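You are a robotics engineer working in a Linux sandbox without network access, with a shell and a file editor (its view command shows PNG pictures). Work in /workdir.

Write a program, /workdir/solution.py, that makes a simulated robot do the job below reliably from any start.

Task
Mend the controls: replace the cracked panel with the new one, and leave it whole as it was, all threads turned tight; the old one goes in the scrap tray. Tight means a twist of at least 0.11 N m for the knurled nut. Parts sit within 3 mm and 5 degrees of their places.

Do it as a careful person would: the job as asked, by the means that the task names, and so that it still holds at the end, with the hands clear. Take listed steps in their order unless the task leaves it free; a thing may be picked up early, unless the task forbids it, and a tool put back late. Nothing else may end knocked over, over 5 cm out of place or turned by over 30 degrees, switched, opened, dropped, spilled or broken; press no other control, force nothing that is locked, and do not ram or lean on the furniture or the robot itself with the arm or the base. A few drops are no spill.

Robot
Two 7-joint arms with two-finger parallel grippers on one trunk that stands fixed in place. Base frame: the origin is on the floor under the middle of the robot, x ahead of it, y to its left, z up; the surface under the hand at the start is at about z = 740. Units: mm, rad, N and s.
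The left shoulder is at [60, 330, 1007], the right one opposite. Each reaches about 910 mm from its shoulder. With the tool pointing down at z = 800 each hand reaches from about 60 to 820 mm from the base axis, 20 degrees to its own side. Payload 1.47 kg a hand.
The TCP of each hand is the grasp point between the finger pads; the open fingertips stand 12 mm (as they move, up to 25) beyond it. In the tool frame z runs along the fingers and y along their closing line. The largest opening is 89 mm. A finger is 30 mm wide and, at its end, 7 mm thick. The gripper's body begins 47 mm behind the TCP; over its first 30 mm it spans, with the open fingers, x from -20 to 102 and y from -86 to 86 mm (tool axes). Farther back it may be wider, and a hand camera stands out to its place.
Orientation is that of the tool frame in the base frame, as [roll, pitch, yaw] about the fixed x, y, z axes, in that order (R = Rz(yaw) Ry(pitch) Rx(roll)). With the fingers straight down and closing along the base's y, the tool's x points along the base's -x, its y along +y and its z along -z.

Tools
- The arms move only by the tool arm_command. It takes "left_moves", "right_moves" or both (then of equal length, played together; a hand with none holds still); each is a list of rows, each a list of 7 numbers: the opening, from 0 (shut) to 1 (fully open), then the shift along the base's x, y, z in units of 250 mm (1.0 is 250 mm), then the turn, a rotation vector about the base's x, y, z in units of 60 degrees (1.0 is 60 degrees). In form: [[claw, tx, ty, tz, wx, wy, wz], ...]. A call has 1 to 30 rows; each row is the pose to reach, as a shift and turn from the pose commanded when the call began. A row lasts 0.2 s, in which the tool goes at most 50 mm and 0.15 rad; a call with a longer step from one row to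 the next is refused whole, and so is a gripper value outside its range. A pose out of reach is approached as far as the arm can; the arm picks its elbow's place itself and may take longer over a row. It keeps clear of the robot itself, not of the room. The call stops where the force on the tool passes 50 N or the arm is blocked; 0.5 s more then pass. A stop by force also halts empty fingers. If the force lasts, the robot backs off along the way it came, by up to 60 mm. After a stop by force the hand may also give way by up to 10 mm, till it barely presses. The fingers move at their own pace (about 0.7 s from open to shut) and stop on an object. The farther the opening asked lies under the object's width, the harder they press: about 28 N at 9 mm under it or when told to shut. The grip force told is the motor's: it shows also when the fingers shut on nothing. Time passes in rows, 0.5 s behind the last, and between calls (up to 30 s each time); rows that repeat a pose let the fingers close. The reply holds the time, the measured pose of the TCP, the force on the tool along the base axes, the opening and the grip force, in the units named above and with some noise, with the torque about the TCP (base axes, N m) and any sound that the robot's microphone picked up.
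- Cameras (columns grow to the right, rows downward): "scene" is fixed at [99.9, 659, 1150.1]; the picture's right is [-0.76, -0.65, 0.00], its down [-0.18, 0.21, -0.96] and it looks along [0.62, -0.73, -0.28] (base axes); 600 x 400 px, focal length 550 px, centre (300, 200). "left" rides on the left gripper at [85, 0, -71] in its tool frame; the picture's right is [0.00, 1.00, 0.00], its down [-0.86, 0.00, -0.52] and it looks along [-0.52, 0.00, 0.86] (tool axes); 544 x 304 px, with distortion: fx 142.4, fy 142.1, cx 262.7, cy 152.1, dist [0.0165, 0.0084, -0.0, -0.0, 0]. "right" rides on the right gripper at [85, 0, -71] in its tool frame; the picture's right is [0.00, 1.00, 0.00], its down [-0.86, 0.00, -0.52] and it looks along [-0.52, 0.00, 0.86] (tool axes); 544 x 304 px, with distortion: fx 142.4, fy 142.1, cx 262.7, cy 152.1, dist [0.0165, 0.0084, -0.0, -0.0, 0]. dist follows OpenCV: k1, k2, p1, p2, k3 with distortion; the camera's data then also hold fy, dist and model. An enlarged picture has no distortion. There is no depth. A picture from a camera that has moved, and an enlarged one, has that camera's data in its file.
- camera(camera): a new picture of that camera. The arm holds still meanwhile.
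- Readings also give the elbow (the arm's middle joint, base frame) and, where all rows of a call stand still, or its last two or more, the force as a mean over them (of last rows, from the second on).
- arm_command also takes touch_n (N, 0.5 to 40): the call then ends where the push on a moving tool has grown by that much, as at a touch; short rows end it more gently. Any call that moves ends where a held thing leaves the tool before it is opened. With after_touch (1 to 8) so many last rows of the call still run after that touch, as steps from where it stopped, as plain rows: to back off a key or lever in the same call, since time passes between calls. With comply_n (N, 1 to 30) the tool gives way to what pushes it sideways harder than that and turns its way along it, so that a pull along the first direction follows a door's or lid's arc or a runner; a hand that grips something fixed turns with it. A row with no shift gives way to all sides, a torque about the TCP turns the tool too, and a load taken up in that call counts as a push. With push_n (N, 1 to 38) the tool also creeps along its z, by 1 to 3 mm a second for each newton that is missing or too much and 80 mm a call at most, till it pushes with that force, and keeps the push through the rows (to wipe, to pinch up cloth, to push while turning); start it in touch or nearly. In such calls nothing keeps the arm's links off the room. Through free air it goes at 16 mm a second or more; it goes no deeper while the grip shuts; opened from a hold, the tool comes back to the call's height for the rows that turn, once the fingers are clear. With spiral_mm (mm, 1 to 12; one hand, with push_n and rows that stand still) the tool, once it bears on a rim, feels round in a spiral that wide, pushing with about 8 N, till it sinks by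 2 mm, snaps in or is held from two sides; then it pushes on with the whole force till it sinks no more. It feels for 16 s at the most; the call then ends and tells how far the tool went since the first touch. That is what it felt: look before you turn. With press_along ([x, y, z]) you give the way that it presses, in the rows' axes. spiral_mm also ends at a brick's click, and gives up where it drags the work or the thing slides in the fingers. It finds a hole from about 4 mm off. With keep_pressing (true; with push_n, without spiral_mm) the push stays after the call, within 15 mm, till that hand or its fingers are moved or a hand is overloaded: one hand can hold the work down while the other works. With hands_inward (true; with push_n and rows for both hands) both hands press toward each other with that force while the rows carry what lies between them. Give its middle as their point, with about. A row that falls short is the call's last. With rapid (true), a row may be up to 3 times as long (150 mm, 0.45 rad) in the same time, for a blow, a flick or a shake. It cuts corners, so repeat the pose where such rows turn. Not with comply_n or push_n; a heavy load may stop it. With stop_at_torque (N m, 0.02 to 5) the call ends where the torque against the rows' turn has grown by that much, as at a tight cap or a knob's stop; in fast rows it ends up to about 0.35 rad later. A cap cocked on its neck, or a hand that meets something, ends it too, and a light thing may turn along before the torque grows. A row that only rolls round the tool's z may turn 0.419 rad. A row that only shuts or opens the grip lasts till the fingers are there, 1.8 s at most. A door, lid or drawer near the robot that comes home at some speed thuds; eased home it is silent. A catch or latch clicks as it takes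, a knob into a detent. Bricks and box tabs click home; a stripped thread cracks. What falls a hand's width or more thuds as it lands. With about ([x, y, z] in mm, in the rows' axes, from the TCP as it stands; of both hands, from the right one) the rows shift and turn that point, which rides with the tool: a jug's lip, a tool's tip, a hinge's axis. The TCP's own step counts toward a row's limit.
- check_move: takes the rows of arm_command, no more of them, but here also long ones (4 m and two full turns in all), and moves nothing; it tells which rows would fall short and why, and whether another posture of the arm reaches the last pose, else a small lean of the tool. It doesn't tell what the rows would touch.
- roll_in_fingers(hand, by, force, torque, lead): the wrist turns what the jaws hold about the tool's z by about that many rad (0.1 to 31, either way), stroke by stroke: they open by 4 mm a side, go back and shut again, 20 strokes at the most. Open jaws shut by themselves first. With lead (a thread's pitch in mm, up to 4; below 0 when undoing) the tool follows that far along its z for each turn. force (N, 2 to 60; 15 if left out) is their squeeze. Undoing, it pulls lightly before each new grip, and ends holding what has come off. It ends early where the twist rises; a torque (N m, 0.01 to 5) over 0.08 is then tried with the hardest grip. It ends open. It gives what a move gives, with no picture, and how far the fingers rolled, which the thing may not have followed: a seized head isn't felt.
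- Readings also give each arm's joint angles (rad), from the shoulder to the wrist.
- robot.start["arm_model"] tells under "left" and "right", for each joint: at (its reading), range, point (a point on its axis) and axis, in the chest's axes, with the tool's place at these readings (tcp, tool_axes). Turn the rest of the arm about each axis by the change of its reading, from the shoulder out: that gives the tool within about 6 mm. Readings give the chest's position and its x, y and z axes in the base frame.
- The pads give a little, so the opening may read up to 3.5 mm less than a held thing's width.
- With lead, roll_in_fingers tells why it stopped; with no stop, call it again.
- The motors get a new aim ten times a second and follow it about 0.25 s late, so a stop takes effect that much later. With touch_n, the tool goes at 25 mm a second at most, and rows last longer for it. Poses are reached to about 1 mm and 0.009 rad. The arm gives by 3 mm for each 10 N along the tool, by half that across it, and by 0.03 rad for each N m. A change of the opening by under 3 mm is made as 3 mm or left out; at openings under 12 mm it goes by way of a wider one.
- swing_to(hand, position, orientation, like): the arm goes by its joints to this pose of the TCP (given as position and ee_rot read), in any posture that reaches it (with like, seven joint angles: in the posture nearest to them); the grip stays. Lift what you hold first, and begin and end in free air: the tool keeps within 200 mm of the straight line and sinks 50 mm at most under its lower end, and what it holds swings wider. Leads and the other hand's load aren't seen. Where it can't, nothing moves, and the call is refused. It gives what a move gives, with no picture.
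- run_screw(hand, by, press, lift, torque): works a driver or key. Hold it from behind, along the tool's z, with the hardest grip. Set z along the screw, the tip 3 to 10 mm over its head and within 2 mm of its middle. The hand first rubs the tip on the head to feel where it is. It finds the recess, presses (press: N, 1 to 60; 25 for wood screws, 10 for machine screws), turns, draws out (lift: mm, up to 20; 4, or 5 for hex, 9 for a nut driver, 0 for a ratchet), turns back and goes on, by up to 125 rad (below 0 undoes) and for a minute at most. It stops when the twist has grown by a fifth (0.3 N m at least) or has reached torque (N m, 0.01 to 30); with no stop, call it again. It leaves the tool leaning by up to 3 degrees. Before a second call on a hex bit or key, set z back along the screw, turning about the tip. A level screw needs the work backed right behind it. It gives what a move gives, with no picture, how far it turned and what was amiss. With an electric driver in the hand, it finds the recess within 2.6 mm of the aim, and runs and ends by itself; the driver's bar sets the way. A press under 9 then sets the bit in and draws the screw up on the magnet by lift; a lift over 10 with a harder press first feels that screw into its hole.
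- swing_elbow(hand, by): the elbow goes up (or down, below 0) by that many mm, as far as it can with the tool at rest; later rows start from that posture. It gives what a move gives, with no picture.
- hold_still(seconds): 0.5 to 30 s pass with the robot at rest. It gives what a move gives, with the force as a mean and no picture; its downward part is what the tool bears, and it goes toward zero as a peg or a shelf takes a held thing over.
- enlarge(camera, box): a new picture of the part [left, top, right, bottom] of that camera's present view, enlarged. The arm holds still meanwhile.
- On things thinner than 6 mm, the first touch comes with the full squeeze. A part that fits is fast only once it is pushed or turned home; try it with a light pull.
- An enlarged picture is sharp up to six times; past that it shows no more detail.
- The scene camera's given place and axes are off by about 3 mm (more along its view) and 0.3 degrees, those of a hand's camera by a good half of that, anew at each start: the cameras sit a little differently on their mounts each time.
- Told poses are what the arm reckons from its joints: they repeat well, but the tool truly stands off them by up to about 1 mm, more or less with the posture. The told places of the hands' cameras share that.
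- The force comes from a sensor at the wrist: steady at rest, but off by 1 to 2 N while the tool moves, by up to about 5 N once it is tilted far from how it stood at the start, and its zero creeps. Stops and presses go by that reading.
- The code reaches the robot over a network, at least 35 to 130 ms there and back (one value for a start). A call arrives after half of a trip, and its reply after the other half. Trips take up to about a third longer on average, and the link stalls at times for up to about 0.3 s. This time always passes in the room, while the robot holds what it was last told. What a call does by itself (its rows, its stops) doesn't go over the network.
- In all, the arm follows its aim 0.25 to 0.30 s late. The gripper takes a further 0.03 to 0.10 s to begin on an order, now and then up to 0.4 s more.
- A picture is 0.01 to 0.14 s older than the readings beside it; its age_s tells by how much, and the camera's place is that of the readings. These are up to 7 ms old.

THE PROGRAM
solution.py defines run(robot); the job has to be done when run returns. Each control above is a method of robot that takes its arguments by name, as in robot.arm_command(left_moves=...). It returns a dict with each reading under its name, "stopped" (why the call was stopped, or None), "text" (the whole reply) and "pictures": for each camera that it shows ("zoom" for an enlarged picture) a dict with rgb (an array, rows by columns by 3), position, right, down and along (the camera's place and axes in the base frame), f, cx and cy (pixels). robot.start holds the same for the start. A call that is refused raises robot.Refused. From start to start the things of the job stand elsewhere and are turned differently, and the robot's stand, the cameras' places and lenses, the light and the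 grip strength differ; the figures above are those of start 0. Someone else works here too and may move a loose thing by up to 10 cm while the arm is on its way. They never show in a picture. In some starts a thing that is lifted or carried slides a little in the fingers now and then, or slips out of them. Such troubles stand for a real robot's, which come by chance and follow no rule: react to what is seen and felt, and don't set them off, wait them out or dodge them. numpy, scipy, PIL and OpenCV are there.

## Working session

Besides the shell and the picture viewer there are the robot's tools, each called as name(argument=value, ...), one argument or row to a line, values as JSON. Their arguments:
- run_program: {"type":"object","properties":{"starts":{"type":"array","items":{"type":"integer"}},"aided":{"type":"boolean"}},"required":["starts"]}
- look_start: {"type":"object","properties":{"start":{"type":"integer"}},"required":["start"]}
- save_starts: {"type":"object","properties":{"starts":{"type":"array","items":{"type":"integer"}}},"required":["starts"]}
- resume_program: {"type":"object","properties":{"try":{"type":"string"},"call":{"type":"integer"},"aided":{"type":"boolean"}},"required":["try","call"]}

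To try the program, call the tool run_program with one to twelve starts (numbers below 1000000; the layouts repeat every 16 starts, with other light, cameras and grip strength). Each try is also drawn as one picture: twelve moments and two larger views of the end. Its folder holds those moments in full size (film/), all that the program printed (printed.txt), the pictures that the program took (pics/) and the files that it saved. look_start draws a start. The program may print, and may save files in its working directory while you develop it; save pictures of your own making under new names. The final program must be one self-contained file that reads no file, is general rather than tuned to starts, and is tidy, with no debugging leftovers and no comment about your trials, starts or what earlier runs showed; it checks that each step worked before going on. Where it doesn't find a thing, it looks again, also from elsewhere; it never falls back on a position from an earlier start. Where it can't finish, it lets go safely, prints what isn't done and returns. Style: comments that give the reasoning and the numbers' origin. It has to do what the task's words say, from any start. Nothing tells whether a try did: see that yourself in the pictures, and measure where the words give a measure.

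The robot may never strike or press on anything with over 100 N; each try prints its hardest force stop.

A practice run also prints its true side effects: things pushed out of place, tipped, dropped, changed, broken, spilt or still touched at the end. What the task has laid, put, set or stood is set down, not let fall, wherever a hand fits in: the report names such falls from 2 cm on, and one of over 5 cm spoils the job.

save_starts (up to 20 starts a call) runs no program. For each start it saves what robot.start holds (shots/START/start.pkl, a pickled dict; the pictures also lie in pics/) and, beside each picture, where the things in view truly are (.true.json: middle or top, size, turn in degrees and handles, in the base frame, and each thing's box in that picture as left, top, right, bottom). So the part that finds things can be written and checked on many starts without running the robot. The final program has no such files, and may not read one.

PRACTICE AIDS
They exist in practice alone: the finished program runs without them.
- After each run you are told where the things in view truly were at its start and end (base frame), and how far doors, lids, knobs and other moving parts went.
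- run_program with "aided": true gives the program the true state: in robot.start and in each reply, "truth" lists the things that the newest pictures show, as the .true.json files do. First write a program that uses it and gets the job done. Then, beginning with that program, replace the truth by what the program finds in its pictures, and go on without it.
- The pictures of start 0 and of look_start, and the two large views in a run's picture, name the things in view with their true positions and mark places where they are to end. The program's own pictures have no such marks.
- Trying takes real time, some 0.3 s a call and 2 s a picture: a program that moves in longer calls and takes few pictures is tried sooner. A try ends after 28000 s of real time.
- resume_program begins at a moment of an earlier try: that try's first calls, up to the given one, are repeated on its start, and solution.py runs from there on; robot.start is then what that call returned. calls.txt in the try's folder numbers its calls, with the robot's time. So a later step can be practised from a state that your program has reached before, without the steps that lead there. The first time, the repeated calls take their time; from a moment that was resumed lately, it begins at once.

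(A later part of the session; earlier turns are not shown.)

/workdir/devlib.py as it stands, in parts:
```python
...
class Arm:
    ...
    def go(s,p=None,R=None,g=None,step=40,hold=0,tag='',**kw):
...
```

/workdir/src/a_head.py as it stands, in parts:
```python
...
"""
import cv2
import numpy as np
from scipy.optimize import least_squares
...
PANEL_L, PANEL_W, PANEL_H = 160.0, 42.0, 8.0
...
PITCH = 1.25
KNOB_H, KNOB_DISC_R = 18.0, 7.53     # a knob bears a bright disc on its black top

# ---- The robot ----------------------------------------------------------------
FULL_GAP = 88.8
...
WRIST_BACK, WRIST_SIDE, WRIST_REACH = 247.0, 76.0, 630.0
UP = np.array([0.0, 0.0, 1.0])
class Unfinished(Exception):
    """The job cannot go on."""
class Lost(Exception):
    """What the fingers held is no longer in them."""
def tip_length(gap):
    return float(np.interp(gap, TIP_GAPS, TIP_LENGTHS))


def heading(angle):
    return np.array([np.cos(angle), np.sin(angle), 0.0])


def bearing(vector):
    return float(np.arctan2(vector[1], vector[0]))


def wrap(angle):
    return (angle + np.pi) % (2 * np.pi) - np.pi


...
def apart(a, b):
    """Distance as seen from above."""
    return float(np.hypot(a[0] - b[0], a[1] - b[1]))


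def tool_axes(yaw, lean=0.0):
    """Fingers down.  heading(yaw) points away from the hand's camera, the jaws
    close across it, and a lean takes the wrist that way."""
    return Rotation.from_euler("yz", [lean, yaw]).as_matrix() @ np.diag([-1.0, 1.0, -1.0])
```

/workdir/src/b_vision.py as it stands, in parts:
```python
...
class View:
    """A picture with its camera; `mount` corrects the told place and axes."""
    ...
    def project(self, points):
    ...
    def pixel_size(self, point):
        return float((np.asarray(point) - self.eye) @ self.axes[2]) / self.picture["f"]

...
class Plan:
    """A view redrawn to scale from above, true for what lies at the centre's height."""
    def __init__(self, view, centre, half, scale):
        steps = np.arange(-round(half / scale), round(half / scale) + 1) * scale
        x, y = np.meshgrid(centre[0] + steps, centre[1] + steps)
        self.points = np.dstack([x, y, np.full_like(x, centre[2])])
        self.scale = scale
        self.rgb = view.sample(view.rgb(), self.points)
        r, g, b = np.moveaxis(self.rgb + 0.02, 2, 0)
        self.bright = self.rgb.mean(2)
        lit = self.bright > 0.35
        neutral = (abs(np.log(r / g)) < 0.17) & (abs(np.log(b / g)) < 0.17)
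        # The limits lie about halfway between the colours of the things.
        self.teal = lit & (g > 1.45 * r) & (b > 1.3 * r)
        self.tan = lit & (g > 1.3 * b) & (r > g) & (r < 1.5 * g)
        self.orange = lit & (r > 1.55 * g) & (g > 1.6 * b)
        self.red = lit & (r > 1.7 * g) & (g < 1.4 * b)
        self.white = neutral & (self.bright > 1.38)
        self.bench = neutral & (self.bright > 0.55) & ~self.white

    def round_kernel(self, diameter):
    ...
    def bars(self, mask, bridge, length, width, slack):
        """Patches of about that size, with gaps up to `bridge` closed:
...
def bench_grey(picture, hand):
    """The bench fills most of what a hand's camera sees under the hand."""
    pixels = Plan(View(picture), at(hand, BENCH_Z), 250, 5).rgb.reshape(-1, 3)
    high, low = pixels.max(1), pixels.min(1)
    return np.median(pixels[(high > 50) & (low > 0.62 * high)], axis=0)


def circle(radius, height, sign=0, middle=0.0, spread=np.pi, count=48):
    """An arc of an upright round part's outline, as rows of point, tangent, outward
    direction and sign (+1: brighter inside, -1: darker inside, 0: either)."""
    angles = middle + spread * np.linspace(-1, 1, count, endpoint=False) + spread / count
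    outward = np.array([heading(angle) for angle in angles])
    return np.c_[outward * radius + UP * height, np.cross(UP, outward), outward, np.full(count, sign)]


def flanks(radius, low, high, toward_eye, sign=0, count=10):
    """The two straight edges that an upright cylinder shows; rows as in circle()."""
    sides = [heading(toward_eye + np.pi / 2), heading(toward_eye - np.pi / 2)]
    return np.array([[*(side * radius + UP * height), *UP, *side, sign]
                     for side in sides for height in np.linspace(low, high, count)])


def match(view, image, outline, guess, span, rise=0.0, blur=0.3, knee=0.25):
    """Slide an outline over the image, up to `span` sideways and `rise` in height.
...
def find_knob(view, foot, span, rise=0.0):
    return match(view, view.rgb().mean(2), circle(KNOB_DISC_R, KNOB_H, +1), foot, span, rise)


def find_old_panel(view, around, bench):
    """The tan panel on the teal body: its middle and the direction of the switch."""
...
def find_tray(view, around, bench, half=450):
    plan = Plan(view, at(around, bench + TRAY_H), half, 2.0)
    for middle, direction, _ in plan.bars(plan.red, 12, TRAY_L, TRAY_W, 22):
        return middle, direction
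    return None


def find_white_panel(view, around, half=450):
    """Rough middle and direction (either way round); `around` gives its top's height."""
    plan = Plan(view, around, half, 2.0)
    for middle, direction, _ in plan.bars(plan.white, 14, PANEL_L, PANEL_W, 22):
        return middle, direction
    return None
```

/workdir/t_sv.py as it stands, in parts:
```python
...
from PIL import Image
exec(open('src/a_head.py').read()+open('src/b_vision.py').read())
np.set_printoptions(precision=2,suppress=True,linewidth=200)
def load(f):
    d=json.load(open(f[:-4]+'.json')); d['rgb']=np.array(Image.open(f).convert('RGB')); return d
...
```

```bash
cd /workdir && python - <<'E'
s=open('src/b_vision.py').read()
s=s.replace('''        self.white = neutral & (self.bright > 1.38)
        self.bench = neutral & (self.bright > 0.55) & ~self.white
''','''        self.neutral = neutral & lit
        self.bench = neutral & (self.bright > 0.55) & (self.bright < 1.3)
''')
s=s.replace('''    for middle, direction, _ in plan.bars(plan.white, 14, PANEL_L, PANEL_W, 22):
        return middle, direction
    return None
''','''    # It is 1.3 to 1.8 times as bright as the bench, by shadows and overexposure.
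    for level in (1.4, 1.3, 1.2, 1.55, 1.1):
        for middle, direction, _ in plan.bars(plan.neutral & (plan.bright > level), 14, PANEL_L, PANEL_W, 18):
            return middle, direction
    return None
''')
open('src/b_vision.py','w').write(s)
s=open('src/a_head.py').read()
s=s.replace('''import cv2
''','''from collections import namedtuple

import cv2
''')
s=s.replace('''KNOB_H, KNOB_DISC_R = 18.0, 7.53     # a knob bears a bright disc on its black top
''','''KNOB_DISC_R = 7.53                   # a knob bears a bright disc on its black top
# `grip` is the TCP's height over a held part's foot: the fingertips end 1 mm
# short of a nut's foot and 2.6 mm short of a cap's.
Kind = namedtuple("Kind", "name width height grip")
KNOB = Kind("knob", 22.8, 18.0, 28.0)
TIP = Kind("switch tip", 12.4, 21.0, 28.0)
NUT = Kind("nut", 16.2, 6.0, 26.4)
CAPS = [KNOB, KNOB, TIP]
''')
open('src/a_head.py','w').write(s)
s=open('src/b_vision.py').read().replace('KNOB_H','KNOB.height'); open('src/b_vision.py','w').write(s)
E
cat > src/c_arm.py <<'E'

# ---- One arm ------------------------------------------------------------------
class Arm:
    """Every move is reckoned from the measured pose, so errors do not add up."""

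    def __init__(self, robot, side):
        self.robot, self.side = robot, side
        self.sign = 1.0 if side == "left" else -1.0
        self.shoulder = np.array([60.0, 330.0 * self.sign, 1007.0])
        self.held_width = None
        self.read(robot.start)
        self.opening = FULL_GAP
        self.lean = 0.0
        picture = robot.start["pictures"][side]
        self.mount, self.grey = np.zeros(6), bench_grey(picture, self.position)
        self.lens = {key: value for key, value in picture.items() if key != "rgb"}
        self.lens_pose = (self.position, self.axes)

    def read(self, reply):
        self.position = np.array(reply[self.side + "_position"], float)
        self.axes = Rotation.from_euler("xyz", reply[self.side + "_ee_rot"]).as_matrix()
        self.force = np.array(reply[self.side + "_force"], float)
        self.gap = float(reply[self.side + "_finger_gap"])
        self.last_joint = float(reply[self.side + "_joint angles"][6])
        self.yaw = bearing(self.axes[:, 1]) - np.pi / 2
        self.stopped = reply.get("stopped") or ""
        self.text = reply.get("text") or ""
        return reply

    def winding(self, position, yaw):
        """How far the last joint is wound there, 0 to 2 pi; it reads about 3.2 less."""
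        return (self.sign * (yaw - bearing(position - self.shoulder))) % (2 * np.pi)

    def spare_reach(self, position, yaw, lean=0.0):
        """What is left of the arm's reach at this pose; below 0 where it can't go."""
        if abs(self.winding(position, yaw) - np.pi) > 2.8:
            return -np.inf
        along = tool_axes(yaw, lean)[:, 2]
        span = position - WRIST_BACK * along - self.shoulder
        axial = span @ along
        radial = np.linalg.norm(span - axial * along)
        return WRIST_REACH - np.hypot(radial - WRIST_SIDE, axial)

    def command(self, steps, **options):
        """Play rows of (shift, rotation vector) at the present opening."""
        rows = [[self.opening / FULL_GAP, *map(float, np.r_[np.divide(shift, 250.0), np.divide(turn, np.pi / 3)])]
                for shift, turn in steps]
        self.read(self.robot.arm_command(**{self.side + "_moves": rows}, **options))
        # The pads give by up to 3.5 mm.
        if self.held_width and self.gap < self.held_width - 4.5:
            self.held_width = None
            raise Lost()

    def glide(self, position, yaw, lean, stride, **options):
        """One straight move; the turn goes the way that the last joint allows."""
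        while True:
            wound = self.winding(self.position, self.yaw)
            wound = self.last_joint + 3.2 + wrap(wound - self.last_joint - 3.2)
            turn = (self.sign * (self.winding(position, yaw) - wound)
                    + wrap(bearing(position - self.shoulder) - bearing(self.position - self.shoulder)))
            tilt = Rotation.from_matrix(tool_axes(yaw - turn, lean) @ self.axes.T).as_rotvec()
            shift = position - self.position
            # A row may go 50 mm and 0.15 rad; 20 rows keep a call's turn under pi.
            count = max(1, int(np.ceil(max(np.linalg.norm(shift) / stride,
                                           np.hypot(turn, np.linalg.norm(tilt)) / 0.135))))
            shares = np.arange(1, min(count, 20) + 1) / count
            self.lean = lean
            self.command([(shift * share, (Rotation.from_rotvec(UP * turn * share)
                                           * Rotation.from_rotvec(tilt * share)).as_rotvec())
                          for share in shares], **options)
            if count <= 20 or self.stopped:
                return

    def move(self, position, yaw=None, lean=None, within=2.5, stride=40.0):
        """Go through free air, and correct until the TCP is there: the joints stick
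        by up to a millimetre, and a pose out of reach falls short without a word."""
        yaw = self.yaw if yaw is None else yaw
        lean = self.lean if lean is None else lean
        for _ in range(5):
            self.glide(position, yaw, lean, stride)
            if self.stopped:
                raise Unfinished(f"the {self.side} arm was stopped: {self.stopped}")
            miss = np.linalg.norm(position - self.position)
            slant = Rotation.from_matrix(tool_axes(yaw, lean) @ self.axes.T).magnitude()
            if miss < within and slant < 0.004 + within / 100:
                return
        if miss > within + 2.5 or slant > 0.05:
            raise Unfinished(f"the {self.side} arm does not get to {np.round(position)}")

    def shift(self, offset, stride, rest=0, **options):
        """A straight shift in contact or near it, with `rest` rows standing still after it."""
        count = int(np.clip(np.ceil(np.linalg.norm(offset) / stride), 1, 30 - rest))
        shares = np.minimum(np.arange(1, count + rest + 1) / count, 1.0)
        self.command([(np.multiply(offset, share), np.zeros(3)) for share in shares], **options)

    def feel_down(self, z, force=2.5, stride=1.0):
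        """Sink towards that height; tells whether something was touched on the way."""
        self.shift(UP * (z - self.position[2]), stride, touch_n=force)
        return bool(self.stopped)

    def set_gap(self, gap, **options):
        self.held_width = None
        self.opening = float(min(gap, FULL_GAP))
        self.shift(np.zeros(3), 1.0, rest=2, **options)

    def grasp(self, width, **options):
        """Shut the jaws; tells whether they hold something of that width."""
        self.set_gap(0.0, **options)
        if -3.5 < self.gap - width < 2.5:
            self.held_width = width
        return self.held_width is not None

    def roll(self, by, **options):
        self.held_width = None
        self.read(self.robot.roll_in_fingers(hand=self.side, by=by, **options))
        self.opening = 0.0 if "still held" in self.stopped else self.gap

    def look(self):
        reply = self.read(self.robot.camera(camera=self.side))
        return View(reply["pictures"][self.side], self.mount, self.grey)

    def look_at(self, points, margin):
        """An enlarged picture of these points with that many mm around them."""
        position, axes = self.lens_pose
        carry = self.axes @ axes.T
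        now = {key: carry @ self.lens[key] for key in ("right", "down", "along")}
        now["position"] = self.position + carry @ (self.lens["position"] - position)
        view = View({**self.lens, **now, "dist": None}, self.mount)
        uv = view.project(points)
        pad = np.array([[margin / max(view.pixel_size(point), 0.1)] for point in points])
        low, high = (uv - pad).min(0), (uv + pad).max(0)
        # The camera's own proportions, at six times at the most: more adds no detail.
        frame = np.array([544.0, 304.0])
        size = frame * np.clip(((high - low) / frame).max(), 1 / 6, 1.0)
        corner = np.clip((low + high - size) / 2, 0.0, frame - size)
        box = [int(round(value)) for value in (*corner, *(corner + size))]
        reply = self.read(self.robot.enlarge(camera=self.side, box=box))
        return View(reply["pictures"]["zoom"], self.mount, self.grey)
E
python t_sv.py 2>&1 | grep old; python - <<'E'
import pickle
st=pickle.load(open('/workdir/shots/3/start.pkl','rb'))
print(st.keys()); print({k:(v if k!='rgb' else v.shape) for k,v in st['pictures']['left'].items()})
import json
print(json.load(open('/workdir/shots/3/pics/000_scene.true.json')))
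E
```

```text
1 [133.2  114.    93.56] old (array([-2.58,  1.32]), 97.6) tray (array([-5.,  9.]), 0.0) new (array([-2.,  3.]), 180.0) -1.0
4 [126.67 114.    95.12] old (array([-3.16,  1.14]), 94.4) tray (array([-6.,  4.]), 180.0) new (array([-1.24,  0.94]), 167.1) -13.0
5 [132.39 133.72 132.98] old (array([-2.04,  0.03]), 95.5) tray (array([-3.,  8.]), 180.0) new (array([0.31, 2.54]), 168.7) -11.0
6 [132.71 130.72 123.54] old (array([-1.02,  0.14]), 98.1) tray (array([-1.,  2.]), 180.0) new (array([ 0.61, -1.21]), 12.3) 12.0
9 [166.   159.99 147.29] old (array([-1.41, -1.92]), 97.6) tray (array([-1.,  4.]), 0.0) new (array([-0.6, -0.8]), 12.5) 13.0
12 [135.82 136.4  133.91] old (array([-1.13, -2.02]), 97.5) tray (array([-2.,  5.]), 180.0) new (array([ 0.84, -2.28]), 167.2) -13.0
14 [134.65 134.82 130.34] old (array([-0.19, -0.16]), 97.7) tray (array([-2.,  6.]), 0.0) new (array([-0.02,  0.83]), 172.6) -7.0
15 [169.84 179.02 177.8 ] old (array([0.66, 2.23]), 97.8) tray (array([-1., 10.]), 180.0) new (array([0.58, 3.25]), 5.6) 5.0
dict_keys(['stopped', 'text', 'clock', 'left_position', 'left_ee_rot', 'left_force', 'left_ft_torque', 'left_finger_gap', 'left_grasp_force', 'left_joint angles', 'left_elbow', 'right_position', 'right_ee_rot', 'right_force', 'right_ft_torque', 'right_finger_gap', 'right_grasp_force', 'right_joint angles', 'right_elbow', 'chest position', 'chest axes', 'pictures', 'arm_model'])
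{'position': array([ 305.7,  246.2, 1120.2]), 'right': array([-2.e-04,  1.e+00,  2.e-04]), 'down': array([0.8558, 0.    , 0.5172]), 'along': array([ 5.172e-01,  2.000e-04, -8.558e-01]), 'f': 142.4, 'cx': 262.7, 'cy': 152.1, 'fy': 142.1, 'dist': array([ 0.0165,  0.0084, -0.    , -0.    ,  0.    ]), 'model': 'radial', 'age_s': 0.088, 'rgb': (304, 544, 3)}
{'time_s': 0.0, 'things': [{'name': 'new panel', 'centre': [579.0, -22.0, 754.0], 'size': [160.0, 42.0, 8.0], 'yaw': 4.0, 'tilt': 0, 'foot_top_z': [750.0, 758.0], 'box': [281, 282, 379, 321]}, {'name': 'knurled nut', 'centre': [571.0, 200.0, 791.0], 'size': [17.0, 17.0, 6.0], 'yaw': -90.0, 'tilt': 0, 'foot_top_z': [788.0, 794.0], 'box': [266, 223, 276, 229]}, {'name': 'switch tip', 'centre': [571.0, 200.0, 806.0], 'size': [12.0, 12.0, 21.0], 'yaw': -90.0, 'tilt': 0, 'foot_top_z': [796.0, 817.0], 'box': [267, 213, 274, 225]}, {'name': 'knurled nut', 'centre': [578.0, 151.0, 791.0], 'size': [17.0, 17.0, 6.0], 'yaw': -90.0, 'tilt': 0, 'foot_top_z': [788.0, 794.0], 'box': [280, 235, 290, 239]}, {'name': 'black knob', 'centre': [578.0, 151.0, 805.0], 'size': [23.0, 23.0, 18.0], 'yaw': -90.0, 'tilt': 0, 'foot_top_z': [796.0, 814.0], 'box': [279, 221, 292, 236]}, {'name': 'knurled nut', 'centre': [587.0, 92.0, 791.0], 'size': [17.0, 17.0, 6.0], 'yaw': -90.0, 'tilt': 0, 'foot_top_z': [788.0, 794.0], 'box': [299, 247, 309, 251]}, {'name': 'black knob', 'centre': [587.0, 92.0, 805.0], 'size': [23.0, 23.0, 18.0], 'yaw': -90.0, 'tilt': 0, 'foot_top_z': [796.0, 814.0], 'box': [297, 233, 311, 248]}, {'name': 'cracked panel', 'centre': [579.0, 145.0, 784.0], 'size': [160.0, 42.0, 8.0], 'yaw': -82.0, 'tilt': 0, 'foot_top_z': [780.0, 788.0], 'box': [258, 223, 319, 260]}, {'name': 'scrap tray', 'top': [643.0, -135.0, 744.0], 'size': [89.0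, 204.0], 'yaw': -90.0}, {'name': 'panel rest', 'centre': [579.0, -22.0, 745.0], 'size': [110.0, 50.0, 10.0], 'yaw': 4.0, 'tilt': 0, 'foot_top_z': [740.0, 750.0], 'box': [302, 300, 372, 326]}, {'name': 'guitar body', 'centre': [672.0, 231.0, 774.0], 'size': [393.0, 282.0, 68.0], 'yaw': -90.0, 'tilt': 0, 'foot_top_z': [740.0, 808.0], 'box': [244, 185, 413, 286]}, {'name': 'scrap tray', 'centre': [643.0, -135.0, 752.0], 'size': [95.0, 210.0, 25.0], 'yaw': -90.0, 'tilt': 0, 'foot_top_z': [740.0, 765.0], 'box': [330, 292, 495, 374]}]}
```

```bash
cd /workdir && grep -h "roll\b\|roll(" runs/*/solution.py | sort | uniq -c; for r in 004 005 007 008 009 010; do echo == $r; grep -h "^roll" runs/${r}_start0/printed.txt | cut -c1-420; done; tail -5 runs/010_start0/calls.txt; tail -25 runs/010_start0/printed.txt | cut -c1-330
```

```text
      1         r=L.roll(by=-3.1,lead=-1.25,force=30,torque=0.5)
      1         r=L.roll(by=-6.2,lead=-1.5,force=30,torque=0.5)
      1         r=L.roll(by=31,lead=1.25,force=20,torque=0.2)
     12         r=s.take(s.robot.roll_in_fingers(hand=s.side,**kw)); s.sync(); s.g=0 if s.gf>5 else s.gap/88.8; s.show('roll'); return r
      4         r=s.take(s.robot.roll_in_fingers(hand=s.side,**kw)); s.sync(); s.g=s.gap/88.8; s.show('roll'); return r
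     16     def roll(s,**kw):
      1     r=L.roll(by=-31,lead=-1.0,force=30,torque=0.5)
== 004
roll           t=172.4 p=[578.2 101.  817.8] cmd=[578.2 101.  817.8] yaw=-41.8 tilt=[-1.76  1.03] f=[-0.4  0.4 -0.1] tq=[-0.07 -0.07 -0.01] gap=26.0 gf=0.1 q7=2.567 stop=None ['fingers rolled: -17.977', 'strokes: 6']
== 005
roll           t=204.4 p=[578.4 100.9 819.6] cmd=[578.4 100.9 819.6] yaw=-47.0 tilt=[-4.82 -4.49] f=[-0.7  0.3 -0.2] tq=[-0.06 -0.1  -0.01] gap=24.8 gf=0.1 q7=2.525 stop=None ['fingers rolled: -6.196', 'strokes: 3']
roll           t=236.8 p=[578.2 101.2 820.1] cmd=[578.2 101.2 820.1] yaw=-51.9 tilt=[-5.87 -9.68] f=[-0.7  0.1  0. ] tq=[-0.01 -0.11  0.  ] gap=24.8 gf=0.0 q7=2.468 stop=None ['fingers rolled: -6.196', 'strokes: 3']
roll           t=268.8 p=[578.5 100.8 821.2] cmd=[578.5 100.8 821.2] yaw=-56.8 tilt=[ -1.2  -17.51] f=[-0.6  0.1 -0.2] tq=[-0.03 -0.09 -0.01] gap=24.8 gf=0.1 q7=2.354 stop=None ['fingers rolled: -6.196', 'strokes: 3']
== 007
roll           t=361.5 p=[578.5 100.3 817.3] cmd=[578.5 100.3 817.3] yaw=30.1 tilt=[10.37 -3.92] f=[-0.7  0.6 -0.1] tq=[-0.1 -0.1  0. ] gap=24.8 gf=0.1 q7=-1.962 stop=None ['fingers rolled: 21.118', 'strokes: 7']
roll           t=435.6 p=[578.2  99.6 814.1] cmd=[578.2  99.6 814.1] yaw=133.4 tilt=[12.66  7.85] f=[-0.7  0.1  0. ] tq=[-0.04 -0.12 -0.02] gap=25.2 gf=0.0 q7=-0.286 stop=the twist at the wrist rose to the torque asked for ['fingers rolled: 16.79', 'strokes: 8', 'stopped: the twist at the wrist rose to the torque asked for']
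== 008
== 009
== 010
251 635.4 s arm_command
252 636.6 s arm_command
253 637.8 s arm_command
254 639.0 s arm_command
255 639.1 s enlarge
['left_mean force: [-3.09, 1.45, 24.29]']
      black knob [578.0, 100.0, 805.0] -102.0 0
      black knob [587.0, 40.0, 805.0] -90.0 0
grip           t=567.2 p=[577.1  99.9 819.3] cmd=[577.1 100.  819.3] yaw=8.0 tilt=[38.1  -5.34] f=[-0.7  0.5  0.2] tq=[-0.09 -0.12 -0.02] gap=35.6 gf=0.1 q7=-2.372 stop= []
still          t=578.5 p=[567.5 149.5 813.2] cmd=[570.8 149.3 814. ] yaw=-160.0 tilt=[22.67 -0.89] f=[-9.2  1.5 28.4] tq=[0.12 0.41 0.04] gap=28.0 gf=3.6 q7=0.681 stop= []
grip           t=579.8 p=[568.6 148.7 813.5] cmd=[568.6 148.7 813.5] yaw=-160.3 tilt=[20.78 -1.68] f=[-0.8  0.4  1.4] tq=[ 0.01  0.01 -0.03] gap=16.8 gf=27.4 q7=0.677 stop=stopped in row 1 (left hand): the held thing left the tool; the commanded pose is now the  []
      knurled nut [571.0, 149.0, 791.0] -86.0 0
      knurled nut [578.0, 100.0, 791.0] -5.0 0
      knurled nut [587.0, 40.0, 791.0] -90.0 0
      knurled nut [571.0, 149.0, 791.0] -93.0 0
      knurled nut [578.0, 100.0, 791.0] -5.0 0
      knurled nut [587.0, 40.0, 791.0] -90.0 0
      knurled nut [571.0, 149.0, 791.0] -104.0 0
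      knurled nut [578.0, 100.0, 791.0] -5.0 0
      knurled nut [587.0, 40.0, 791.0] -90.0 0
      knurled nut [571.0, 149.0, 791.0] -105.0 0
      knurled nut [578.0, 100.0, 791.0] -5.0 0
      knurled nut [587.0, 40.0, 791.0] -90.0 0
      knurled nut [571.0, 149.0, 791.0] -106.0 0
      knurled nut [578.0, 100.0, 791.0] -5.0 0
      knurled nut [587.0, 40.0, 791.0] -90.0 0
      knurled nut [571.0, 149.0, 791.0] -107.0 0
      knurled nut [578.0, 100.0, 791.0] -5.0 0
      knurled nut [586.0, 40.0, 791.0] -90.0 0
[(-162.7, 0.01, 16.8), (-165.9, -0.02, 16.8), (-168.7, 0.0, 16.8), (-171.7, 0.01, 16.8), (-174.5, -0.01, 16.8), (-177.2, -0.01, 16.8), (179.9, 0.01, 16.8), (177.0, 0.03, 16.8), (174.4, 0.0, 16.8), (171.2, -0.03, 16.8), (168.3, -0.02, 16.4), (165.5, -0.05, 16.4), (162.7, -0.04, 16.0), (160.1, -0.03, 16.0), (157.0, 0.05, 15.6), (1
```

```bash
cd /workdir && python - <<'E'
s=open('src/c_arm.py').read()
s=s.replace('''            wound = self.winding(self.position, self.yaw)
            wound = self.last_joint + 3.2 + wrap(wound - self.last_joint - 3.2)
            turn = (self.sign * (self.winding(position, yaw) - wound)
                    + wrap(bearing(position - self.shoulder) - bearing(self.position - self.shoulder)))
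''','''            turn = wrap(yaw - self.yaw)
            if abs(turn) > 0.1:
                wound = self.last_joint + 3.2
                wound += wrap(self.winding(self.position, self.yaw) - wound)
                swing = wrap(bearing(position - self.shoulder) - bearing(self.position - self.shoulder))
                turn = self.sign * (self.winding(position, yaw) - wound) + swing
''')
s=s.replace('''            if self.stopped:
                raise Unfinished(f"the {self.side} arm was stopped: {self.stopped}")
''','''            if self.stopped and "left the tool" not in self.stopped:
                raise Unfinished(f"the {self.side} arm was stopped: {self.stopped}")
''')
s=s.replace('''    def spare_reach(''','''    def yaw_for(self, position, winding):
        return bearing(position - self.shoulder) + self.sign * winding

    def spare_reach(''')
open('src/c_arm.py','w').write(s)
E
cat >> src/b_vision.py <<'E'


def find_tip(view, foot, span, rise=0.0):
    rgb = view.rgb() + 0.05
    orange = np.log(rgb[..., 0] / rgb[..., 1])
    radius = 6.0
    centre = foot + UP * (TIP.height - radius)
    sight = (centre - view.eye) / np.linalg.norm(centre - view.eye)
    side = np.cross(sight, UP)
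    side /= np.linalg.norm(side)
    over = np.cross(side, sight)
    dome = [[*(centre - foot + radius * out), *np.cross(sight, out), *out, 1]
            for out in (side * np.cos(a) + over * np.sin(a) for a in np.linspace(0, np.pi, 24))]
    outline = np.r_[dome, flanks(radius, 5, 14, bearing(view.eye - foot), +1, 6)]
    return match(view, orange, outline, foot, span, rise)


def find_nut(view, foot, span, rise=0.0):
    toward = bearing(view.eye - foot)
    outline = np.r_[circle(8.1, NUT.height), circle(4.0, NUT.height, count=24),
                    circle(8.1, 0.0, 0, toward, np.pi / 2, 24)]
    return match(view, view.rgb().mean(2), outline, foot, span, rise)


def find_shaft(view, foot, span, with_nut):
    toward = bearing(view.eye - foot)
    outline = [circle(2.0, SHAFT_TOP, count=24), flanks(3.0, 18, 26.5, toward),
               circle(3.0, SHAFT_TOP - 1, 0, toward + np.pi, np.pi / 2, 12)]
    if with_nut:
        outline.append(circle(8.1, PANEL_H + NUT.height, count=40))
    else:
        outline.append(flanks(4.0, 9, 15, toward, count=6))
    return match(view, view.rgb().mean(2), np.concatenate(outline), foot, span)


def find_hole(view, top, span, rise=0.0):
    return match(view, view.rgb().mean(2), circle(HOLE_R, 0.0, -1), top, span, rise)


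def fit_line(places, stations):
    """Middle and direction of a line with these places at these stations along it,
    and the farthest that a place lies off."""
    places, stations = np.array(places), np.array(stations)
    direction = bearing((stations - stations.mean()) @ places)
    middle = places.mean(0) - stations.mean() * heading(direction)
    misfit = max(apart(place, middle + station * heading(direction)) for place, station in zip(places, stations))
    return middle, direction, misfit


FINDERS = {KNOB: find_knob, TIP: find_tip, NUT: find_nut}
E
cat > src/d_job.py <<'E'

# ---- The job ------------------------------------------------------------------
class Job:
    def __init__(self, robot):
        self.left, self.right = Arm(robot, "left"), Arm(robot, "right")
        self.bench = BENCH_Z
        self.middle, self.direction = None, None   # of the panel's seat on the guitar
        self.cap_on, self.nut_on = [True] * 3, [True] * 3
        self.parked = {}                           # (kind, post) -> where its foot stands
        self.overview = None

    def post(self, index, height=0.0):
        return self.middle + heading(self.direction) * HOLES[index] + UP * height

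    def overhead(self, point):
        """The TCP's place for looking and travelling: a held cap clears the others by 20."""
        return at(point, self.bench + 125.0)

    def work_yaw(self):
        """Jaws closing along the row of posts, with the last joint well inside its range."""
        yaws = (self.direction + np.pi / 2, self.direction - np.pi / 2)
        return min(yaws, key=lambda yaw: abs(self.left.winding(self.middle, yaw) - np.pi))

    def retire(self, arm):
        arm.move(at(arm.position, max(arm.position[2], self.bench + 200)), within=10)
        place = np.array([300.0, 480.0 * arm.sign, 1050.0])
        arm.move(place, arm.yaw_for(place, 1.6), 0.0, within=10)

    def survey(self):
        arm = self.left
        place = np.array([540.0, 30.0, 1000.0])
        arm.move(place, arm.yaw_for(place, 0.56), 0.0, within=10)
        view = self.overview = arm.look()
        self.middle, self.direction = find_old_panel(view, place, self.bench)
        self.middle = at(self.middle, self.bench + BODY_H)
        self.tray = find_tray(view, place, self.bench)
        self.spare = find_white_panel(view, at(place, self.bench + REST_H + PANEL_H))

    def free_spot(self, near):
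        plan = Plan(self.overview, at(near, self.bench), 300, 4.0)
        clear = cv2.distanceTransform(plan.bench.astype(np.uint8), cv2.DIST_L2, 5) * plan.scale > 50
        for other in self.parked.values():
            clear &= np.linalg.norm(plan.points - other, axis=2) > 70
        spots = plan.points[clear]
        for spot in spots[np.argsort(np.linalg.norm(spots - at(near, self.bench), axis=1))]:
            if self.left.spare_reach(spot, self.work_yaw()) > 30:
                return spot
        raise Unfinished("no free place on the bench")

    def parking(self, index):
        front = heading(self.direction + np.pi / 2)
        front *= np.sign(front @ (self.left.shoulder - self.middle))
        return self.free_spot(self.post(index) + 110 * front)

    def feel_bench(self):
        arm = self.left
        spot = self.parking(1)
        arm.set_gap(30)
        arm.move(self.overhead(spot), self.work_yaw())
        length = tip_length(arm.gap)
        arm.move(spot + UP * (length + 12))
        if not arm.feel_down(spot[2] + length - 12, 2.0):
            raise Unfinished("the bench is not felt")
        self.bench = arm.position[2] - length
        self.middle = at(self.middle, self.bench + BODY_H)
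        arm.move(self.overhead(spot))

    def calibrate(self):
        arm = self.left
        arm.set_gap(FULL_GAP)
        feet = [self.post(index, THREAD_TOP) for index in (0, 1)]
        sightings = []
        for winding, height in ((0.65, 180), (0.65, 110), (2.2, 110), (3.75, 180), (3.75, 110), (5.3, 110)):
            place = at(np.mean(feet, axis=0), self.bench + height)
            arm.move(place, arm.yaw_for(place, winding))
            view = arm.look_at([foot + UP * KNOB.height for foot in feet], 20)
            for index in (0, 1):
                foot, score = find_knob(view, feet[index], 9)
                if score > 0.5:
                    feet[index] = foot
                    sightings.append((view.picture, index, view.project(foot + UP * KNOB.height)))
        top_z = self.bench + BODY_H + THREAD_TOP + KNOB.height

        def misfit(unknown):
            tops = unknown[6:].reshape(2, 3)
            views = [(View(picture, unknown[:6]), tops[index], uv) for picture, index, uv in sightings]
            seen = [(view.project(top) - uv) * view.pixel_size(top) / 0.15 for view, top, uv in views]
            return np.r_[np.ravel(seen), unknown[:3] / 1.7, unknown[3:6] / 0.003, (tops[:, 2] - top_z) / 0.3]

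        start = np.r_[arm.mount, at(feet[0], top_z), at(feet[1], top_z)]
        fit = least_squares(misfit, start, x_scale=np.r_[np.ones(3), np.full(3, 0.002), np.ones(6)])
        arm.mount = fit.x[:6]
        middle, self.direction, off = fit_line(fit.x[6:].reshape(2, 3), HOLES[:2])
        self.middle = at(middle, self.bench + BODY_H)
        note("calibrated", arm.mount, len(sightings), fit.cost, off, self.bench)
        arm.move(self.overhead(self.middle), self.work_yaw())

    def locate_posts(self, index):
        arm = self.left
        arm.move(self.overhead(self.post(index)), self.work_yaw(), 0.0)
        view = arm.look_at([self.post(i, h) for i in range(3) for h in (8, 30)], 14)
        found = []
        for i in range(3):
            if self.cap_on[i]:
                found.append(FINDERS[CAPS[i]](view, self.post(i, THREAD_TOP), 4))
            else:
                found.append(find_shaft(view, self.post(i), 4, self.nut_on[i]))
        middle, direction, off = fit_line([place for place, _ in found], HOLES)
        note("posts", [(p - self.post(i))[:2] for i, (p, _) in enumerate(found)], [s for _, s in found], off, cap_on=list(self.cap_on), nut_on=list(self.nut_on), middle=self.middle, direction=self.direction)
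        if off < 0.6:
            self.middle, self.direction = at(middle, self.middle[2]), direction

    def locate_part(self, key):
        arm, kind = self.left, key[0]
        foot = self.parked[key]
        foot = cheat(self, kind, foot)
        arm.move(at(arm.position, self.bench + 125))
        arm.move(self.overhead(foot), self.work_yaw())
        arm.set_gap(kind.width + 30)
        arm.move(foot + UP * 75)
        view = arm.look_at([foot + UP * kind.height / 2], 25)
        found, score = FINDERS[kind](view, foot, 5)
        note("part", kind.name, (found - foot)[:2], score, foot=foot)
        return found

    def in_hand(self, kind):
        arm = self.left
        foot = arm.position + arm.axes[:, 2] * kind.grip
        view = arm.look_at([foot + UP * kind.height / 2, foot - UP * 25], 15)
        found, score = FINDERS[kind](view, foot, 4)
        free, _ = FINDERS[kind](view, foot, 4, 6)
        note("held", kind.name, (found - foot) @ arm.axes, score, (free - foot) @ arm.axes, foot=foot)
        return np.zeros(3)

    def reach_for(self, kind, foot, clear):
        """Open jaws around a standing part, at the height for gripping it."""
        arm = self.left
        arm.set_gap(kind.width + 14)
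        arm.move(foot + UP * (clear + 29), within=0.6)
        if arm.feel_down(foot[2] + kind.grip + 1, 4.0, 4.0):
            raise Unfinished(f"the fingers met something above the {kind.name}")
        arm.move(foot + UP * kind.grip, within=0.35)

    def park(self, kind, index):
        arm = self.left
        spot = self.parking(index)
        arm.move(self.overhead(arm.position))
        arm.move(self.overhead(spot), self.work_yaw())
        self.in_hand(kind)
        arm.move(spot + UP * (kind.grip + 10))
        if not arm.feel_down(spot[2] + kind.grip - 8, 2.0):
            raise Unfinished("no touch")
        note("set down", kind.name, arm.position - spot)
        self.parked[kind, index] = at(arm.position, self.bench)
        arm.set_gap(kind.width + 14)
        arm.move(self.overhead(arm.position))

    def pull_cap(self, index):
        arm, kind = self.left, CAPS[index]
        self.locate_posts(index)
        self.reach_for(kind, self.post(index, THREAD_TOP), kind.height)
        if not arm.grasp(kind.width):
            raise Unfinished("no cap")
        arm.shift(UP * 18, 2.0)
        self.cap_on[index] = False
        self.park(kind, index)

    def undo_nut(self, index):
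        arm = self.left
        self.locate_posts(index)
        self.reach_for(NUT, self.post(index, PANEL_H), SHAFT_TOP - PANEL_H)
        for _ in range(5):
            arm.roll(-31, lead=-PITCH, force=25, torque=0.5)
            if "still held" in arm.stopped:
                break
            arm.move(at(self.post(index), arm.position[2]), within=0.6)
        else:
            raise Unfinished("nut stays")
        arm.held_width = NUT.width
        arm.shift(UP * 18, 2.0)
        self.nut_on[index] = False
        self.park(NUT, index)

    def panel_pose(self, middle, direction, grip):
        """TCP, yaw and lean for holding a panel whose underside's middle is there."""
        station, lean, end = grip
        yaw = direction if end > 0 else direction + np.pi
        tips = middle + heading(direction) * station + UP * (1.0 + FINGER_HALF_WIDTH * np.sin(abs(lean)))
        return tips - tool_axes(yaw, lean)[:, 2] * tip_length(PANEL_W), yaw, lean

    def plan_grip(self, arm, places):
        """The least awkward grip with which the arm reaches a panel at all these places."""
        grips = [(station, np.radians(lean), end) for station in (0, 15, -15, 30, -30, 40, -40)
                 for lean in (0, 5, -5, 10, -10, 15, -15) for end in (1, -1)]
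        for grip in sorted(grips, key=lambda grip: abs(grip[0]) / 4 + abs(np.degrees(grip[1]))):
            poses = [self.panel_pose(middle + UP * lift, direction, grip) for middle, direction in places for lift in (0, 70)]
            if min(arm.spare_reach(*pose) for pose in poses) > 0:
                return grip
        return None

    def scrap_old_panel(self):
        self.locate_posts(1)
        self.retire(self.left)
        arm = self.right
        tray = at(self.tray[0], self.bench + TRAY_FLOOR)
        way = self.tray[1] + np.pi * (np.cos(self.tray[1]) < 0)
        grip = self.plan_grip(arm, [(self.middle, self.direction), (tray, way)])
        note("grip", grip)
        place, yaw, lean = self.panel_pose(self.middle, self.direction, grip)
        arm.set_gap(PANEL_W + 13)
        arm.move(at(place, self.bench + 200), yaw, lean, within=10)
        arm.move(place + UP * 45)
        arm.look_at([self.post(i, 8) for i in range(3)], 30)
        arm.move(place + UP * 12, within=0.5)
        if arm.feel_down(place[2] + 1, 4.0, 3.0):
            raise Unfinished("met something")
        arm.move(place, within=0.4)
        if not arm.grasp(PANEL_W, comply_n=2):
            raise Unfinished("no panel")
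        arm.shift(UP * 34, 2.0, comply_n=2)
        arm.move(place + UP * 70)
        arm.look_at([self.post(i, h) for i in range(3) for h in (0, 78)], 30)
        place, yaw, lean = self.panel_pose(tray, way, grip)
        arm.move(at(place, arm.position[2]), yaw, lean)
        arm.look()
        tray, way = cheat_tray(self, tray, way)
        place, yaw, lean = self.panel_pose(tray, way, grip)
        arm.move(at(place, arm.position[2]), yaw, lean)
        arm.move(place + UP * 34)
        arm.feel_down(place[2] + 10, 3.0, 4.0)
        arm.feel_down(place[2] - 8, 3.0)
        note("tray", arm.position - place)
        arm.set_gap(PANEL_W + 12)
        arm.move(at(arm.position, self.bench + 160))
        arm.look()
        self.retire(arm)

    def locate_holes(self, view, middle, direction, span):
        found = [find_hole(view, middle + heading(direction) * hole + UP * PANEL_H, span) for hole in HOLES]
        fitted, way, off = fit_line([place for place, _ in found], HOLES)
        return at(fitted, middle[2]), way, off, [score for _, score in found]

    def fit_new_panel(self):
        arm = self.left
        arm.move(at(self.middle, self.bench + 220), self.work_yaw(), within=10)
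        self.locate_posts(1)
        middle, direction = at(self.spare[0], self.bench + REST_H), self.spare[1] + np.pi * (np.cos(self.spare[1]) > 0)
        for _ in range(2):
            grip = self.plan_grip(arm, [(middle, direction), (self.middle, self.direction)])
            note("grip", grip)
            place, yaw, lean = self.panel_pose(middle, direction, grip)
            arm.set_gap(PANEL_W + 13)
            arm.move(at(place, self.bench + 150), yaw, lean)
            view = arm.look_at([middle + heading(direction) * s for s in (-70, 70)], 30)
            middle, direction = cheat_panel(self, middle, direction)
            middle, direction, off, scores = self.locate_holes(view, middle, direction, 6)
            note("holes", middle, direction, off, scores)
        place, yaw, lean = self.panel_pose(middle, direction, grip)
        arm.move(place + UP * 14, yaw, lean, within=0.5)
        if arm.feel_down(place[2] + 1, 4.0, 3.0):
            raise Unfinished("met something")
        arm.move(place, within=0.4)
        if not arm.grasp(PANEL_W):
            raise Unfinished("no panel")
        arm.shift(UP * 20, 4.0)
        seat, yaw, lean = self.panel_pose(self.middle, self.direction, grip)
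        arm.move(at(place, seat[2] + 55))
        arm.move(seat + UP * 55, yaw, lean)
        arm.move(seat + UP * 36, yaw, lean, within=0.5)
        held = self.middle + arm.position - seat
        view = arm.look_at([held + heading(self.direction) * s for s in (-60, 60)], 25)
        middle, direction, off, scores = self.locate_holes(view, held, self.direction + wrap(arm.yaw - yaw), 4)
        note("holes in hand", middle - held, direction - self.direction, off, scores)
        turn = wrap(self.direction - direction)
        target = self.middle + Rotation.from_rotvec(UP * turn).apply(arm.position - middle)
        arm.move(target + UP * 31, arm.yaw + turn, within=0.3)
        arm.feel_down(target[2] + 12, 3.0)
        note("panel 1", arm.position - target, arm.force, arm.stopped)
        arm.feel_down(target[2] - 5, 3.0)
        note("panel 2", arm.position - target, arm.force, arm.stopped)
        if arm.position[2] - target[2] > 2:
            arm.shift(np.zeros(3), 1, rest=8, push_n=8, spiral_mm=3, press_along=[0, 0, -1])
            note("panel 3", arm.position - target, arm.force, arm.stopped)
        arm.set_gap(PANEL_W + 12)
        arm.move(self.overhead(arm.position))

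    def fetch(self, kind, index):
        arm = self.left
        foot = self.locate_part((kind, index))
        self.reach_for(kind, foot, kind.height)
        if not arm.grasp(kind.width):
            raise Unfinished("no part")
        del self.parked[kind, index]
        arm.move(self.overhead(foot))
        self.locate_posts(index)
        offset = self.in_hand(kind)
        return self.post(index, THREAD_TOP) + UP * kind.grip - offset

    def fit_nut(self, index):
        arm = self.left
        seat = self.fetch(NUT, index)
        arm.move(seat + UP * (SHAFT_TOP - THREAD_TOP + 3), within=0.25)
        arm.feel_down(seat[2] - 4, 2.5)
        note("nut on", arm.position - seat, arm.force, arm.stopped)
        if arm.position[2] - seat[2] > 3:
            arm.shift(np.zeros(3), 1, rest=8, push_n=6, spiral_mm=3)
            note("nut spiral", arm.position - seat, arm.force, arm.stopped)
        for _ in range(5):
            arm.roll(31, lead=PITCH, force=20, torque=0.17)
            if arm.stopped:
                break
            arm.move(at(self.post(index), arm.position[2]), within=0.6)
        note("nut rolled", arm.position - seat, arm.stopped)
        self.nut_on[index] = True
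        arm.move(self.overhead(arm.position))

    def fit_cap(self, index):
        arm, kind = self.left, CAPS[index]
        seat = self.fetch(kind, index)
        arm.move(seat + UP * (SHAFT_TOP - THREAD_TOP + 3), within=0.25)
        arm.feel_down(seat[2] - 2, 4.0)
        note("cap on", arm.position - seat, arm.force, arm.stopped)
        if arm.position[2] - seat[2] > 9:
            arm.shift(np.zeros(3), 1, rest=10, push_n=12, spiral_mm=3)
            note("cap spiral", arm.position - seat, arm.force, arm.stopped)
        arm.shift(np.zeros(3), 1, rest=8, push_n=20, comply_n=2)
        note("cap pushed", arm.position - seat, arm.force, "snap" in arm.text)
        self.cap_on[index] = True
        arm.set_gap(kind.width + 14)
        arm.move(self.overhead(arm.position))

    def steps(self):
        return [("prepare", lambda: (self.retire(self.right), self.survey(), self.feel_bench(), self.calibrate())),
                *[(f"pull cap {i}", lambda i=i: self.pull_cap(i)) for i in range(3)],
                *[(f"undo nut {i}", lambda i=i: self.undo_nut(i)) for i in range(3)],
                ("scrap", self.scrap_old_panel), ("new panel", self.fit_new_panel),
                *[(f"fit nut {i}", lambda i=i: self.fit_nut(i)) for i in range(3)],
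                *[(f"fit cap {i}", lambda i=i: self.fit_cap(i)) for i in range(3)],
                ("clear", lambda: (self.locate_posts(1), self.retire(self.left)))]


def run(robot):
    job = Job(robot)
    for name, step in job.steps():
        step()
E
cat > src/z_dev.py <<'E'


# ======== DEV ONLY ========
import pickle, traceback, time, base64
np.set_printoptions(precision=2, suppress=True, linewidth=220)
LOG, TXT, DEV = [], [], {"n": 0, "truth": [], "clock": 0}
def fmt(v):
    if isinstance(v, (list, tuple)): return "[" + " ".join(fmt(x) for x in v) + "]"
    if isinstance(v, float): return f"{v:.3f}" if abs(v) < 1 else f"{v:.2f}"
    return str(v)
def note(tag, *a, **k):
    TXT.append(f"#{DEV['n']} ** {tag} " + " ".join(fmt(x) for x in a))
    LOG.append(dict(note=tag, n=DEV["n"], a=a, k=k))
class Spy:
    def __init__(s, robot):
        s.robot, s.start, s.Refused = robot, robot.start, robot.Refused
    def __getattr__(s, name):
        def call(**k):
            r = getattr(s.robot, name)(**k)
            DEV["n"] += 1; DEV["clock"] = r.get("clock")
            if "truth" in r: DEV["truth"] = r["truth"]
            side = k.get("hand") or k.get("camera") or ("left" if "left_moves" in k else "right")
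            if side == "scene": side = "left"
            rows = k.get(side + "_moves")
            opts = {a: b for a, b in k.items() if not a.endswith("_moves") and a not in ("hand", "camera")}
            extra = [l for l in r["text"].split("\n") if not l.startswith(("left_", "right_", "chest", "clock", "stopped", "truth")) and name not in ("camera", "enlarge")]
            R = Rotation.from_euler("xyz", r[side + "_ee_rot"]).as_matrix()
            TXT.append(f"#{DEV['n']} {r.get('clock')} {name[:4]} {side[0]} {len(rows) if rows else ''} {np.array(rows[-1][1:4]) * 250 if rows else ''} {opts or ''} p={np.array(r[side + '_position'])} yaw={np.degrees(wrap(bearing(R[:, 1]) - np.pi / 2)):.1f} t={(R[:2, 2] * 1000).round()} f={np.array(r[side + '_force'])} gap={r[side + '_finger_gap']} {(r['stopped'] or '')[:130]} {str(extra)[:260] if extra else ''}")
            LOG.append(dict(call=name, n=DEV["n"], side=side, opts=opts, reply={a: b for a, b in r.items() if a not in ("pictures", "text")}))
            return r
        return call
def things(name):
    return [t for t in DEV["truth"] if name in t["name"] and "centre" in t]
def cheat(job, kind, foot):
    return foot
def cheat_tray(job, tray, way):
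    t = things("scrap tray")
    if not t: return tray, way
    a = np.radians(t[0]["yaw"] + 90); a += np.pi * (np.cos(a - way) < 0)
    note("tray truth", np.array(t[0]["centre"]) - tray)
    return at(t[0]["centre"], tray[2]), a
def cheat_panel(job, middle, direction):
    t = things("new panel")
    if not t: return middle, direction
    note("panel truth", np.array(t[0]["centre"]) - middle)
    return at(t[0]["centre"], middle[2]), np.radians(t[0]["yaw"]) + np.pi
def snapshot(job):
    keep = lambda o: {k: v for k, v in o.__dict__.items() if k not in ("robot", "left", "right")}
    return pickle.dumps(plain((keep(job), keep(job.left), keep(job.right))))
def plain(o):
    if isinstance(o, Kind): return ("__kind", o.name)
    if isinstance(o, View): return ("__view", o.__dict__)
    if isinstance(o, dict): return {plain(k): plain(v) for k, v in o.items()}
    if type(o) in (list, tuple): return type(o)(plain(x) for x in o)
    return o
def rich(o):
    if type(o) is tuple and len(o) == 2 and isinstance(o[0], str) and o[0] == "__kind": return {k.name: k for k in (KNOB, TIP, NUT)}[o[1]]
    if type(o) is tuple and len(o) == 2 and isinstance(o[0], str) and o[0] == "__view":
        v = View.__new__(View); v.__dict__.update(o[1]); return v
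    if isinstance(o, dict): return {rich(k): rich(v) for k, v in o.items()}
    if type(o) in (list, tuple): return type(o)(rich(x) for x in o)
    return o
def run(robot):
    spy = Spy(robot); name = "init"; snaps = {}
    try:
        if RESUME:
            first, DEV["n"], blob = RESUME
            job = Job.__new__(Job); job.left, job.right = Arm.__new__(Arm), Arm.__new__(Arm)
            for o, d in zip((job, job.left, job.right), rich(pickle.loads(base64.b64decode(blob)))): o.__dict__.update(d)
            job.left.robot = job.right.robot = job.robot = spy
        else:
            first, job = None, Job(spy)
        steps = job.steps()
        if first: steps = steps[[n for n, _ in steps].index(first):]
        for name, step in steps:
            TXT.append(f"#{DEV['n']} ==== {name}"); snaps[name] = (DEV["n"], snapshot(job))
            if name == STOP: break
            step()
            open("log.txt", "w").write("\n".join(TXT))
        print("DEV done", name, DEV["n"], DEV["clock"])
    except Exception as e:
        TXT.append(traceback.format_exc()); print("DEV FAIL", name, DEV["n"], repr(e)[:200])
        try:
            spy.camera(camera="left"); spy.camera(camera="scene")
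        except Exception: pass
    open("log.txt", "w").write("\n".join(TXT))
    pickle.dump(dict(log=plain(LOG), snaps=snaps), open("log.pkl", "wb"))
E
cat > build.py <<'E'
import sys,glob,pickle,base64,re
# build.py final | dev [stop=STEP] [resume=RUN:STEP]
src=''.join(open(f).read() for f in sorted(glob.glob('src/[a-y]_*.py')))
opt=dict(a.split('=',1) for a in sys.argv[2:])
if sys.argv[1]=='final':
    src=''.join(l for l in src.splitlines(True) if not l.lstrip().startswith('note('))
else:
    res=None
    if 'resume' in opt:
        run,step=opt['resume'].split(':')
        n,blob=pickle.load(open(glob.glob(f'runs/{run}/**/log.pkl',recursive=True)[0],'rb'))['snaps'][step]
        res=(step,n,base64.b64encode(blob).decode()); print('resume call',n)
    src+=open('src/z_dev.py').read()+f'\nSTOP={opt.get("stop")!r}\nRESUME={res!r}\n'
    if 'extra' in opt: src+=open(opt['extra']).read()
open('solution.py','w').write(src); compile(src,'s','exec'); print(len(src.splitlines()),'lines')
E
python build.py dev "stop=undo nut 1"; head -5 runs/011_start9/calls.txt
```

```text
883 lines
1 3.2 s arm_command
2 5.8 s arm_command
3 5.9 s camera
4 5.9 s enlarge
5 8.3 s arm_command
```

run_program(
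  starts=[0,9],
  aided=true,
)

```text
start 0: the program ran to its end; ended at 7 s after 5 calls; force stops 0; side effects: none; picture: runs/012_start0/film.png
truly, at the start (base frame, mm): new panel middle [618.0, -87.0, 754.0], turned -9.0 degrees; knurled nut middle [571.0, 151.0, 791.0], turned -90.0 degrees; switch tip middle [571.0, 151.0, 806.0], turned -90.0 degrees; knurled nut middle [578.0, 101.0, 791.0], turned -90.0 degrees; black knob middle [578.0, 101.0, 805.0], turned -90.0 degrees; knurled nut middle [586.0, 42.0, 791.0], turned -90.0 degrees; black knob middle [586.0, 42.0, 805.0], turned -90.0 degrees; cracked panel middle [579.0, 95.0, 784.0], turned -82.0 degrees; scrap tray top [643.0, -185.0, 744.0], turned -90.0 degrees; panel rest middle [618.0, -87.0, 745.0], turned -9.0 degrees; scrap tray middle [643.0, -185.0, 752.0], turned -90.0 degrees; guitar body middle [672.0, 182.0, 774.0], turned -90.0 degrees
truly, at the end (base frame, mm): new panel middle [618.0, -87.0, 754.0], turned -9.0 degrees; knurled nut middle [571.0, 151.0, 791.0], turned -90.0 degrees; switch tip middle [571.0, 151.0, 806.0], turned -90.0 degrees; knurled nut middle [578.0, 101.0, 791.0], turned -90.0 degrees; black knob middle [578.0, 101.0, 805.0], turned -90.0 degrees; knurled nut middle [586.0, 42.0, 791.0], turned -90.0 degrees; black knob middle [586.0, 42.0, 805.0], turned -90.0 degrees; cracked panel middle [579.0, 95.0, 784.0], turned -82.0 degrees; scrap tray top [643.0, -185.0, 744.0], turned -90.0 degrees; panel rest middle [618.0, -87.0, 745.0], turned -9.0 degrees; guitar body middle [672.0, 182.0, 774.0], turned -90.0 degrees; scrap tray middle [643.0, -185.0, 752.0], turned -90.0 degrees; control panel leaflet middle [944.0, 106.0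, 873.0], turned -92.0 degrees
DEV FAIL prepare 4 KeyError('left_ee_rot')

start 9: the program ran to its end; ended at 7 s after 5 calls; force stops 0; side effects: none; picture: runs/012_start9/film.png
truly, at the start (base frame, mm): new panel middle [696.0, -80.0, 754.0], turned 13.0 degrees; knurled nut middle [571.0, 151.0, 791.0], turned -90.0 degrees; switch tip middle [571.0, 151.0, 806.0], turned -90.0 degrees; knurled nut middle [578.0, 101.0, 791.0], turned -90.0 degrees; black knob middle [578.0, 101.0, 805.0], turned -90.0 degrees; black knob middle [586.0, 42.0, 805.0], turned -90.0 degrees; cracked panel middle [579.0, 95.0, 784.0], turned -82.0 degrees; scrap tray top [643.0, -185.0, 744.0], turned -90.0 degrees; scrap tray middle [643.0, -185.0, 752.0], turned -90.0 degrees; guitar body middle [672.0, 182.0, 774.0], turned -90.0 degrees; gold pole piece middle [569.0, 502.0, 759.0], turned -90.0 degrees; gold pole piece middle [605.0, 502.0, 759.0], turned -90.0 degrees
truly, at the end (base frame, mm): new panel middle [696.0, -80.0, 754.0], turned 13.0 degrees; knurled nut middle [571.0, 151.0, 791.0], turned -90.0 degrees; switch tip middle [571.0, 151.0, 806.0], turned -90.0 degrees; knurled nut middle [578.0, 101.0, 791.0], turned -90.0 degrees; black knob middle [578.0, 101.0, 805.0], turned -90.0 degrees; black knob middle [586.0, 42.0, 805.0], turned -90.0 degrees; cracked panel middle [579.0, 95.0, 784.0], turned -82.0 degrees; scrap tray top [643.0, -185.0, 744.0], turned -90.0 degrees; guitar body middle [672.0, 182.0, 774.0], turned -90.0 degrees; panel rest middle [696.0, -80.0, 745.0], turned 13.0 degrees; scrap tray middle [643.0, -185.0, 752.0], turned -90.0 degrees; control panel leaflet middle [940.0, 118.0, 873.0], turned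 -91.0 degrees
DEV FAIL prepare 4 KeyError('left_ee_rot')
```

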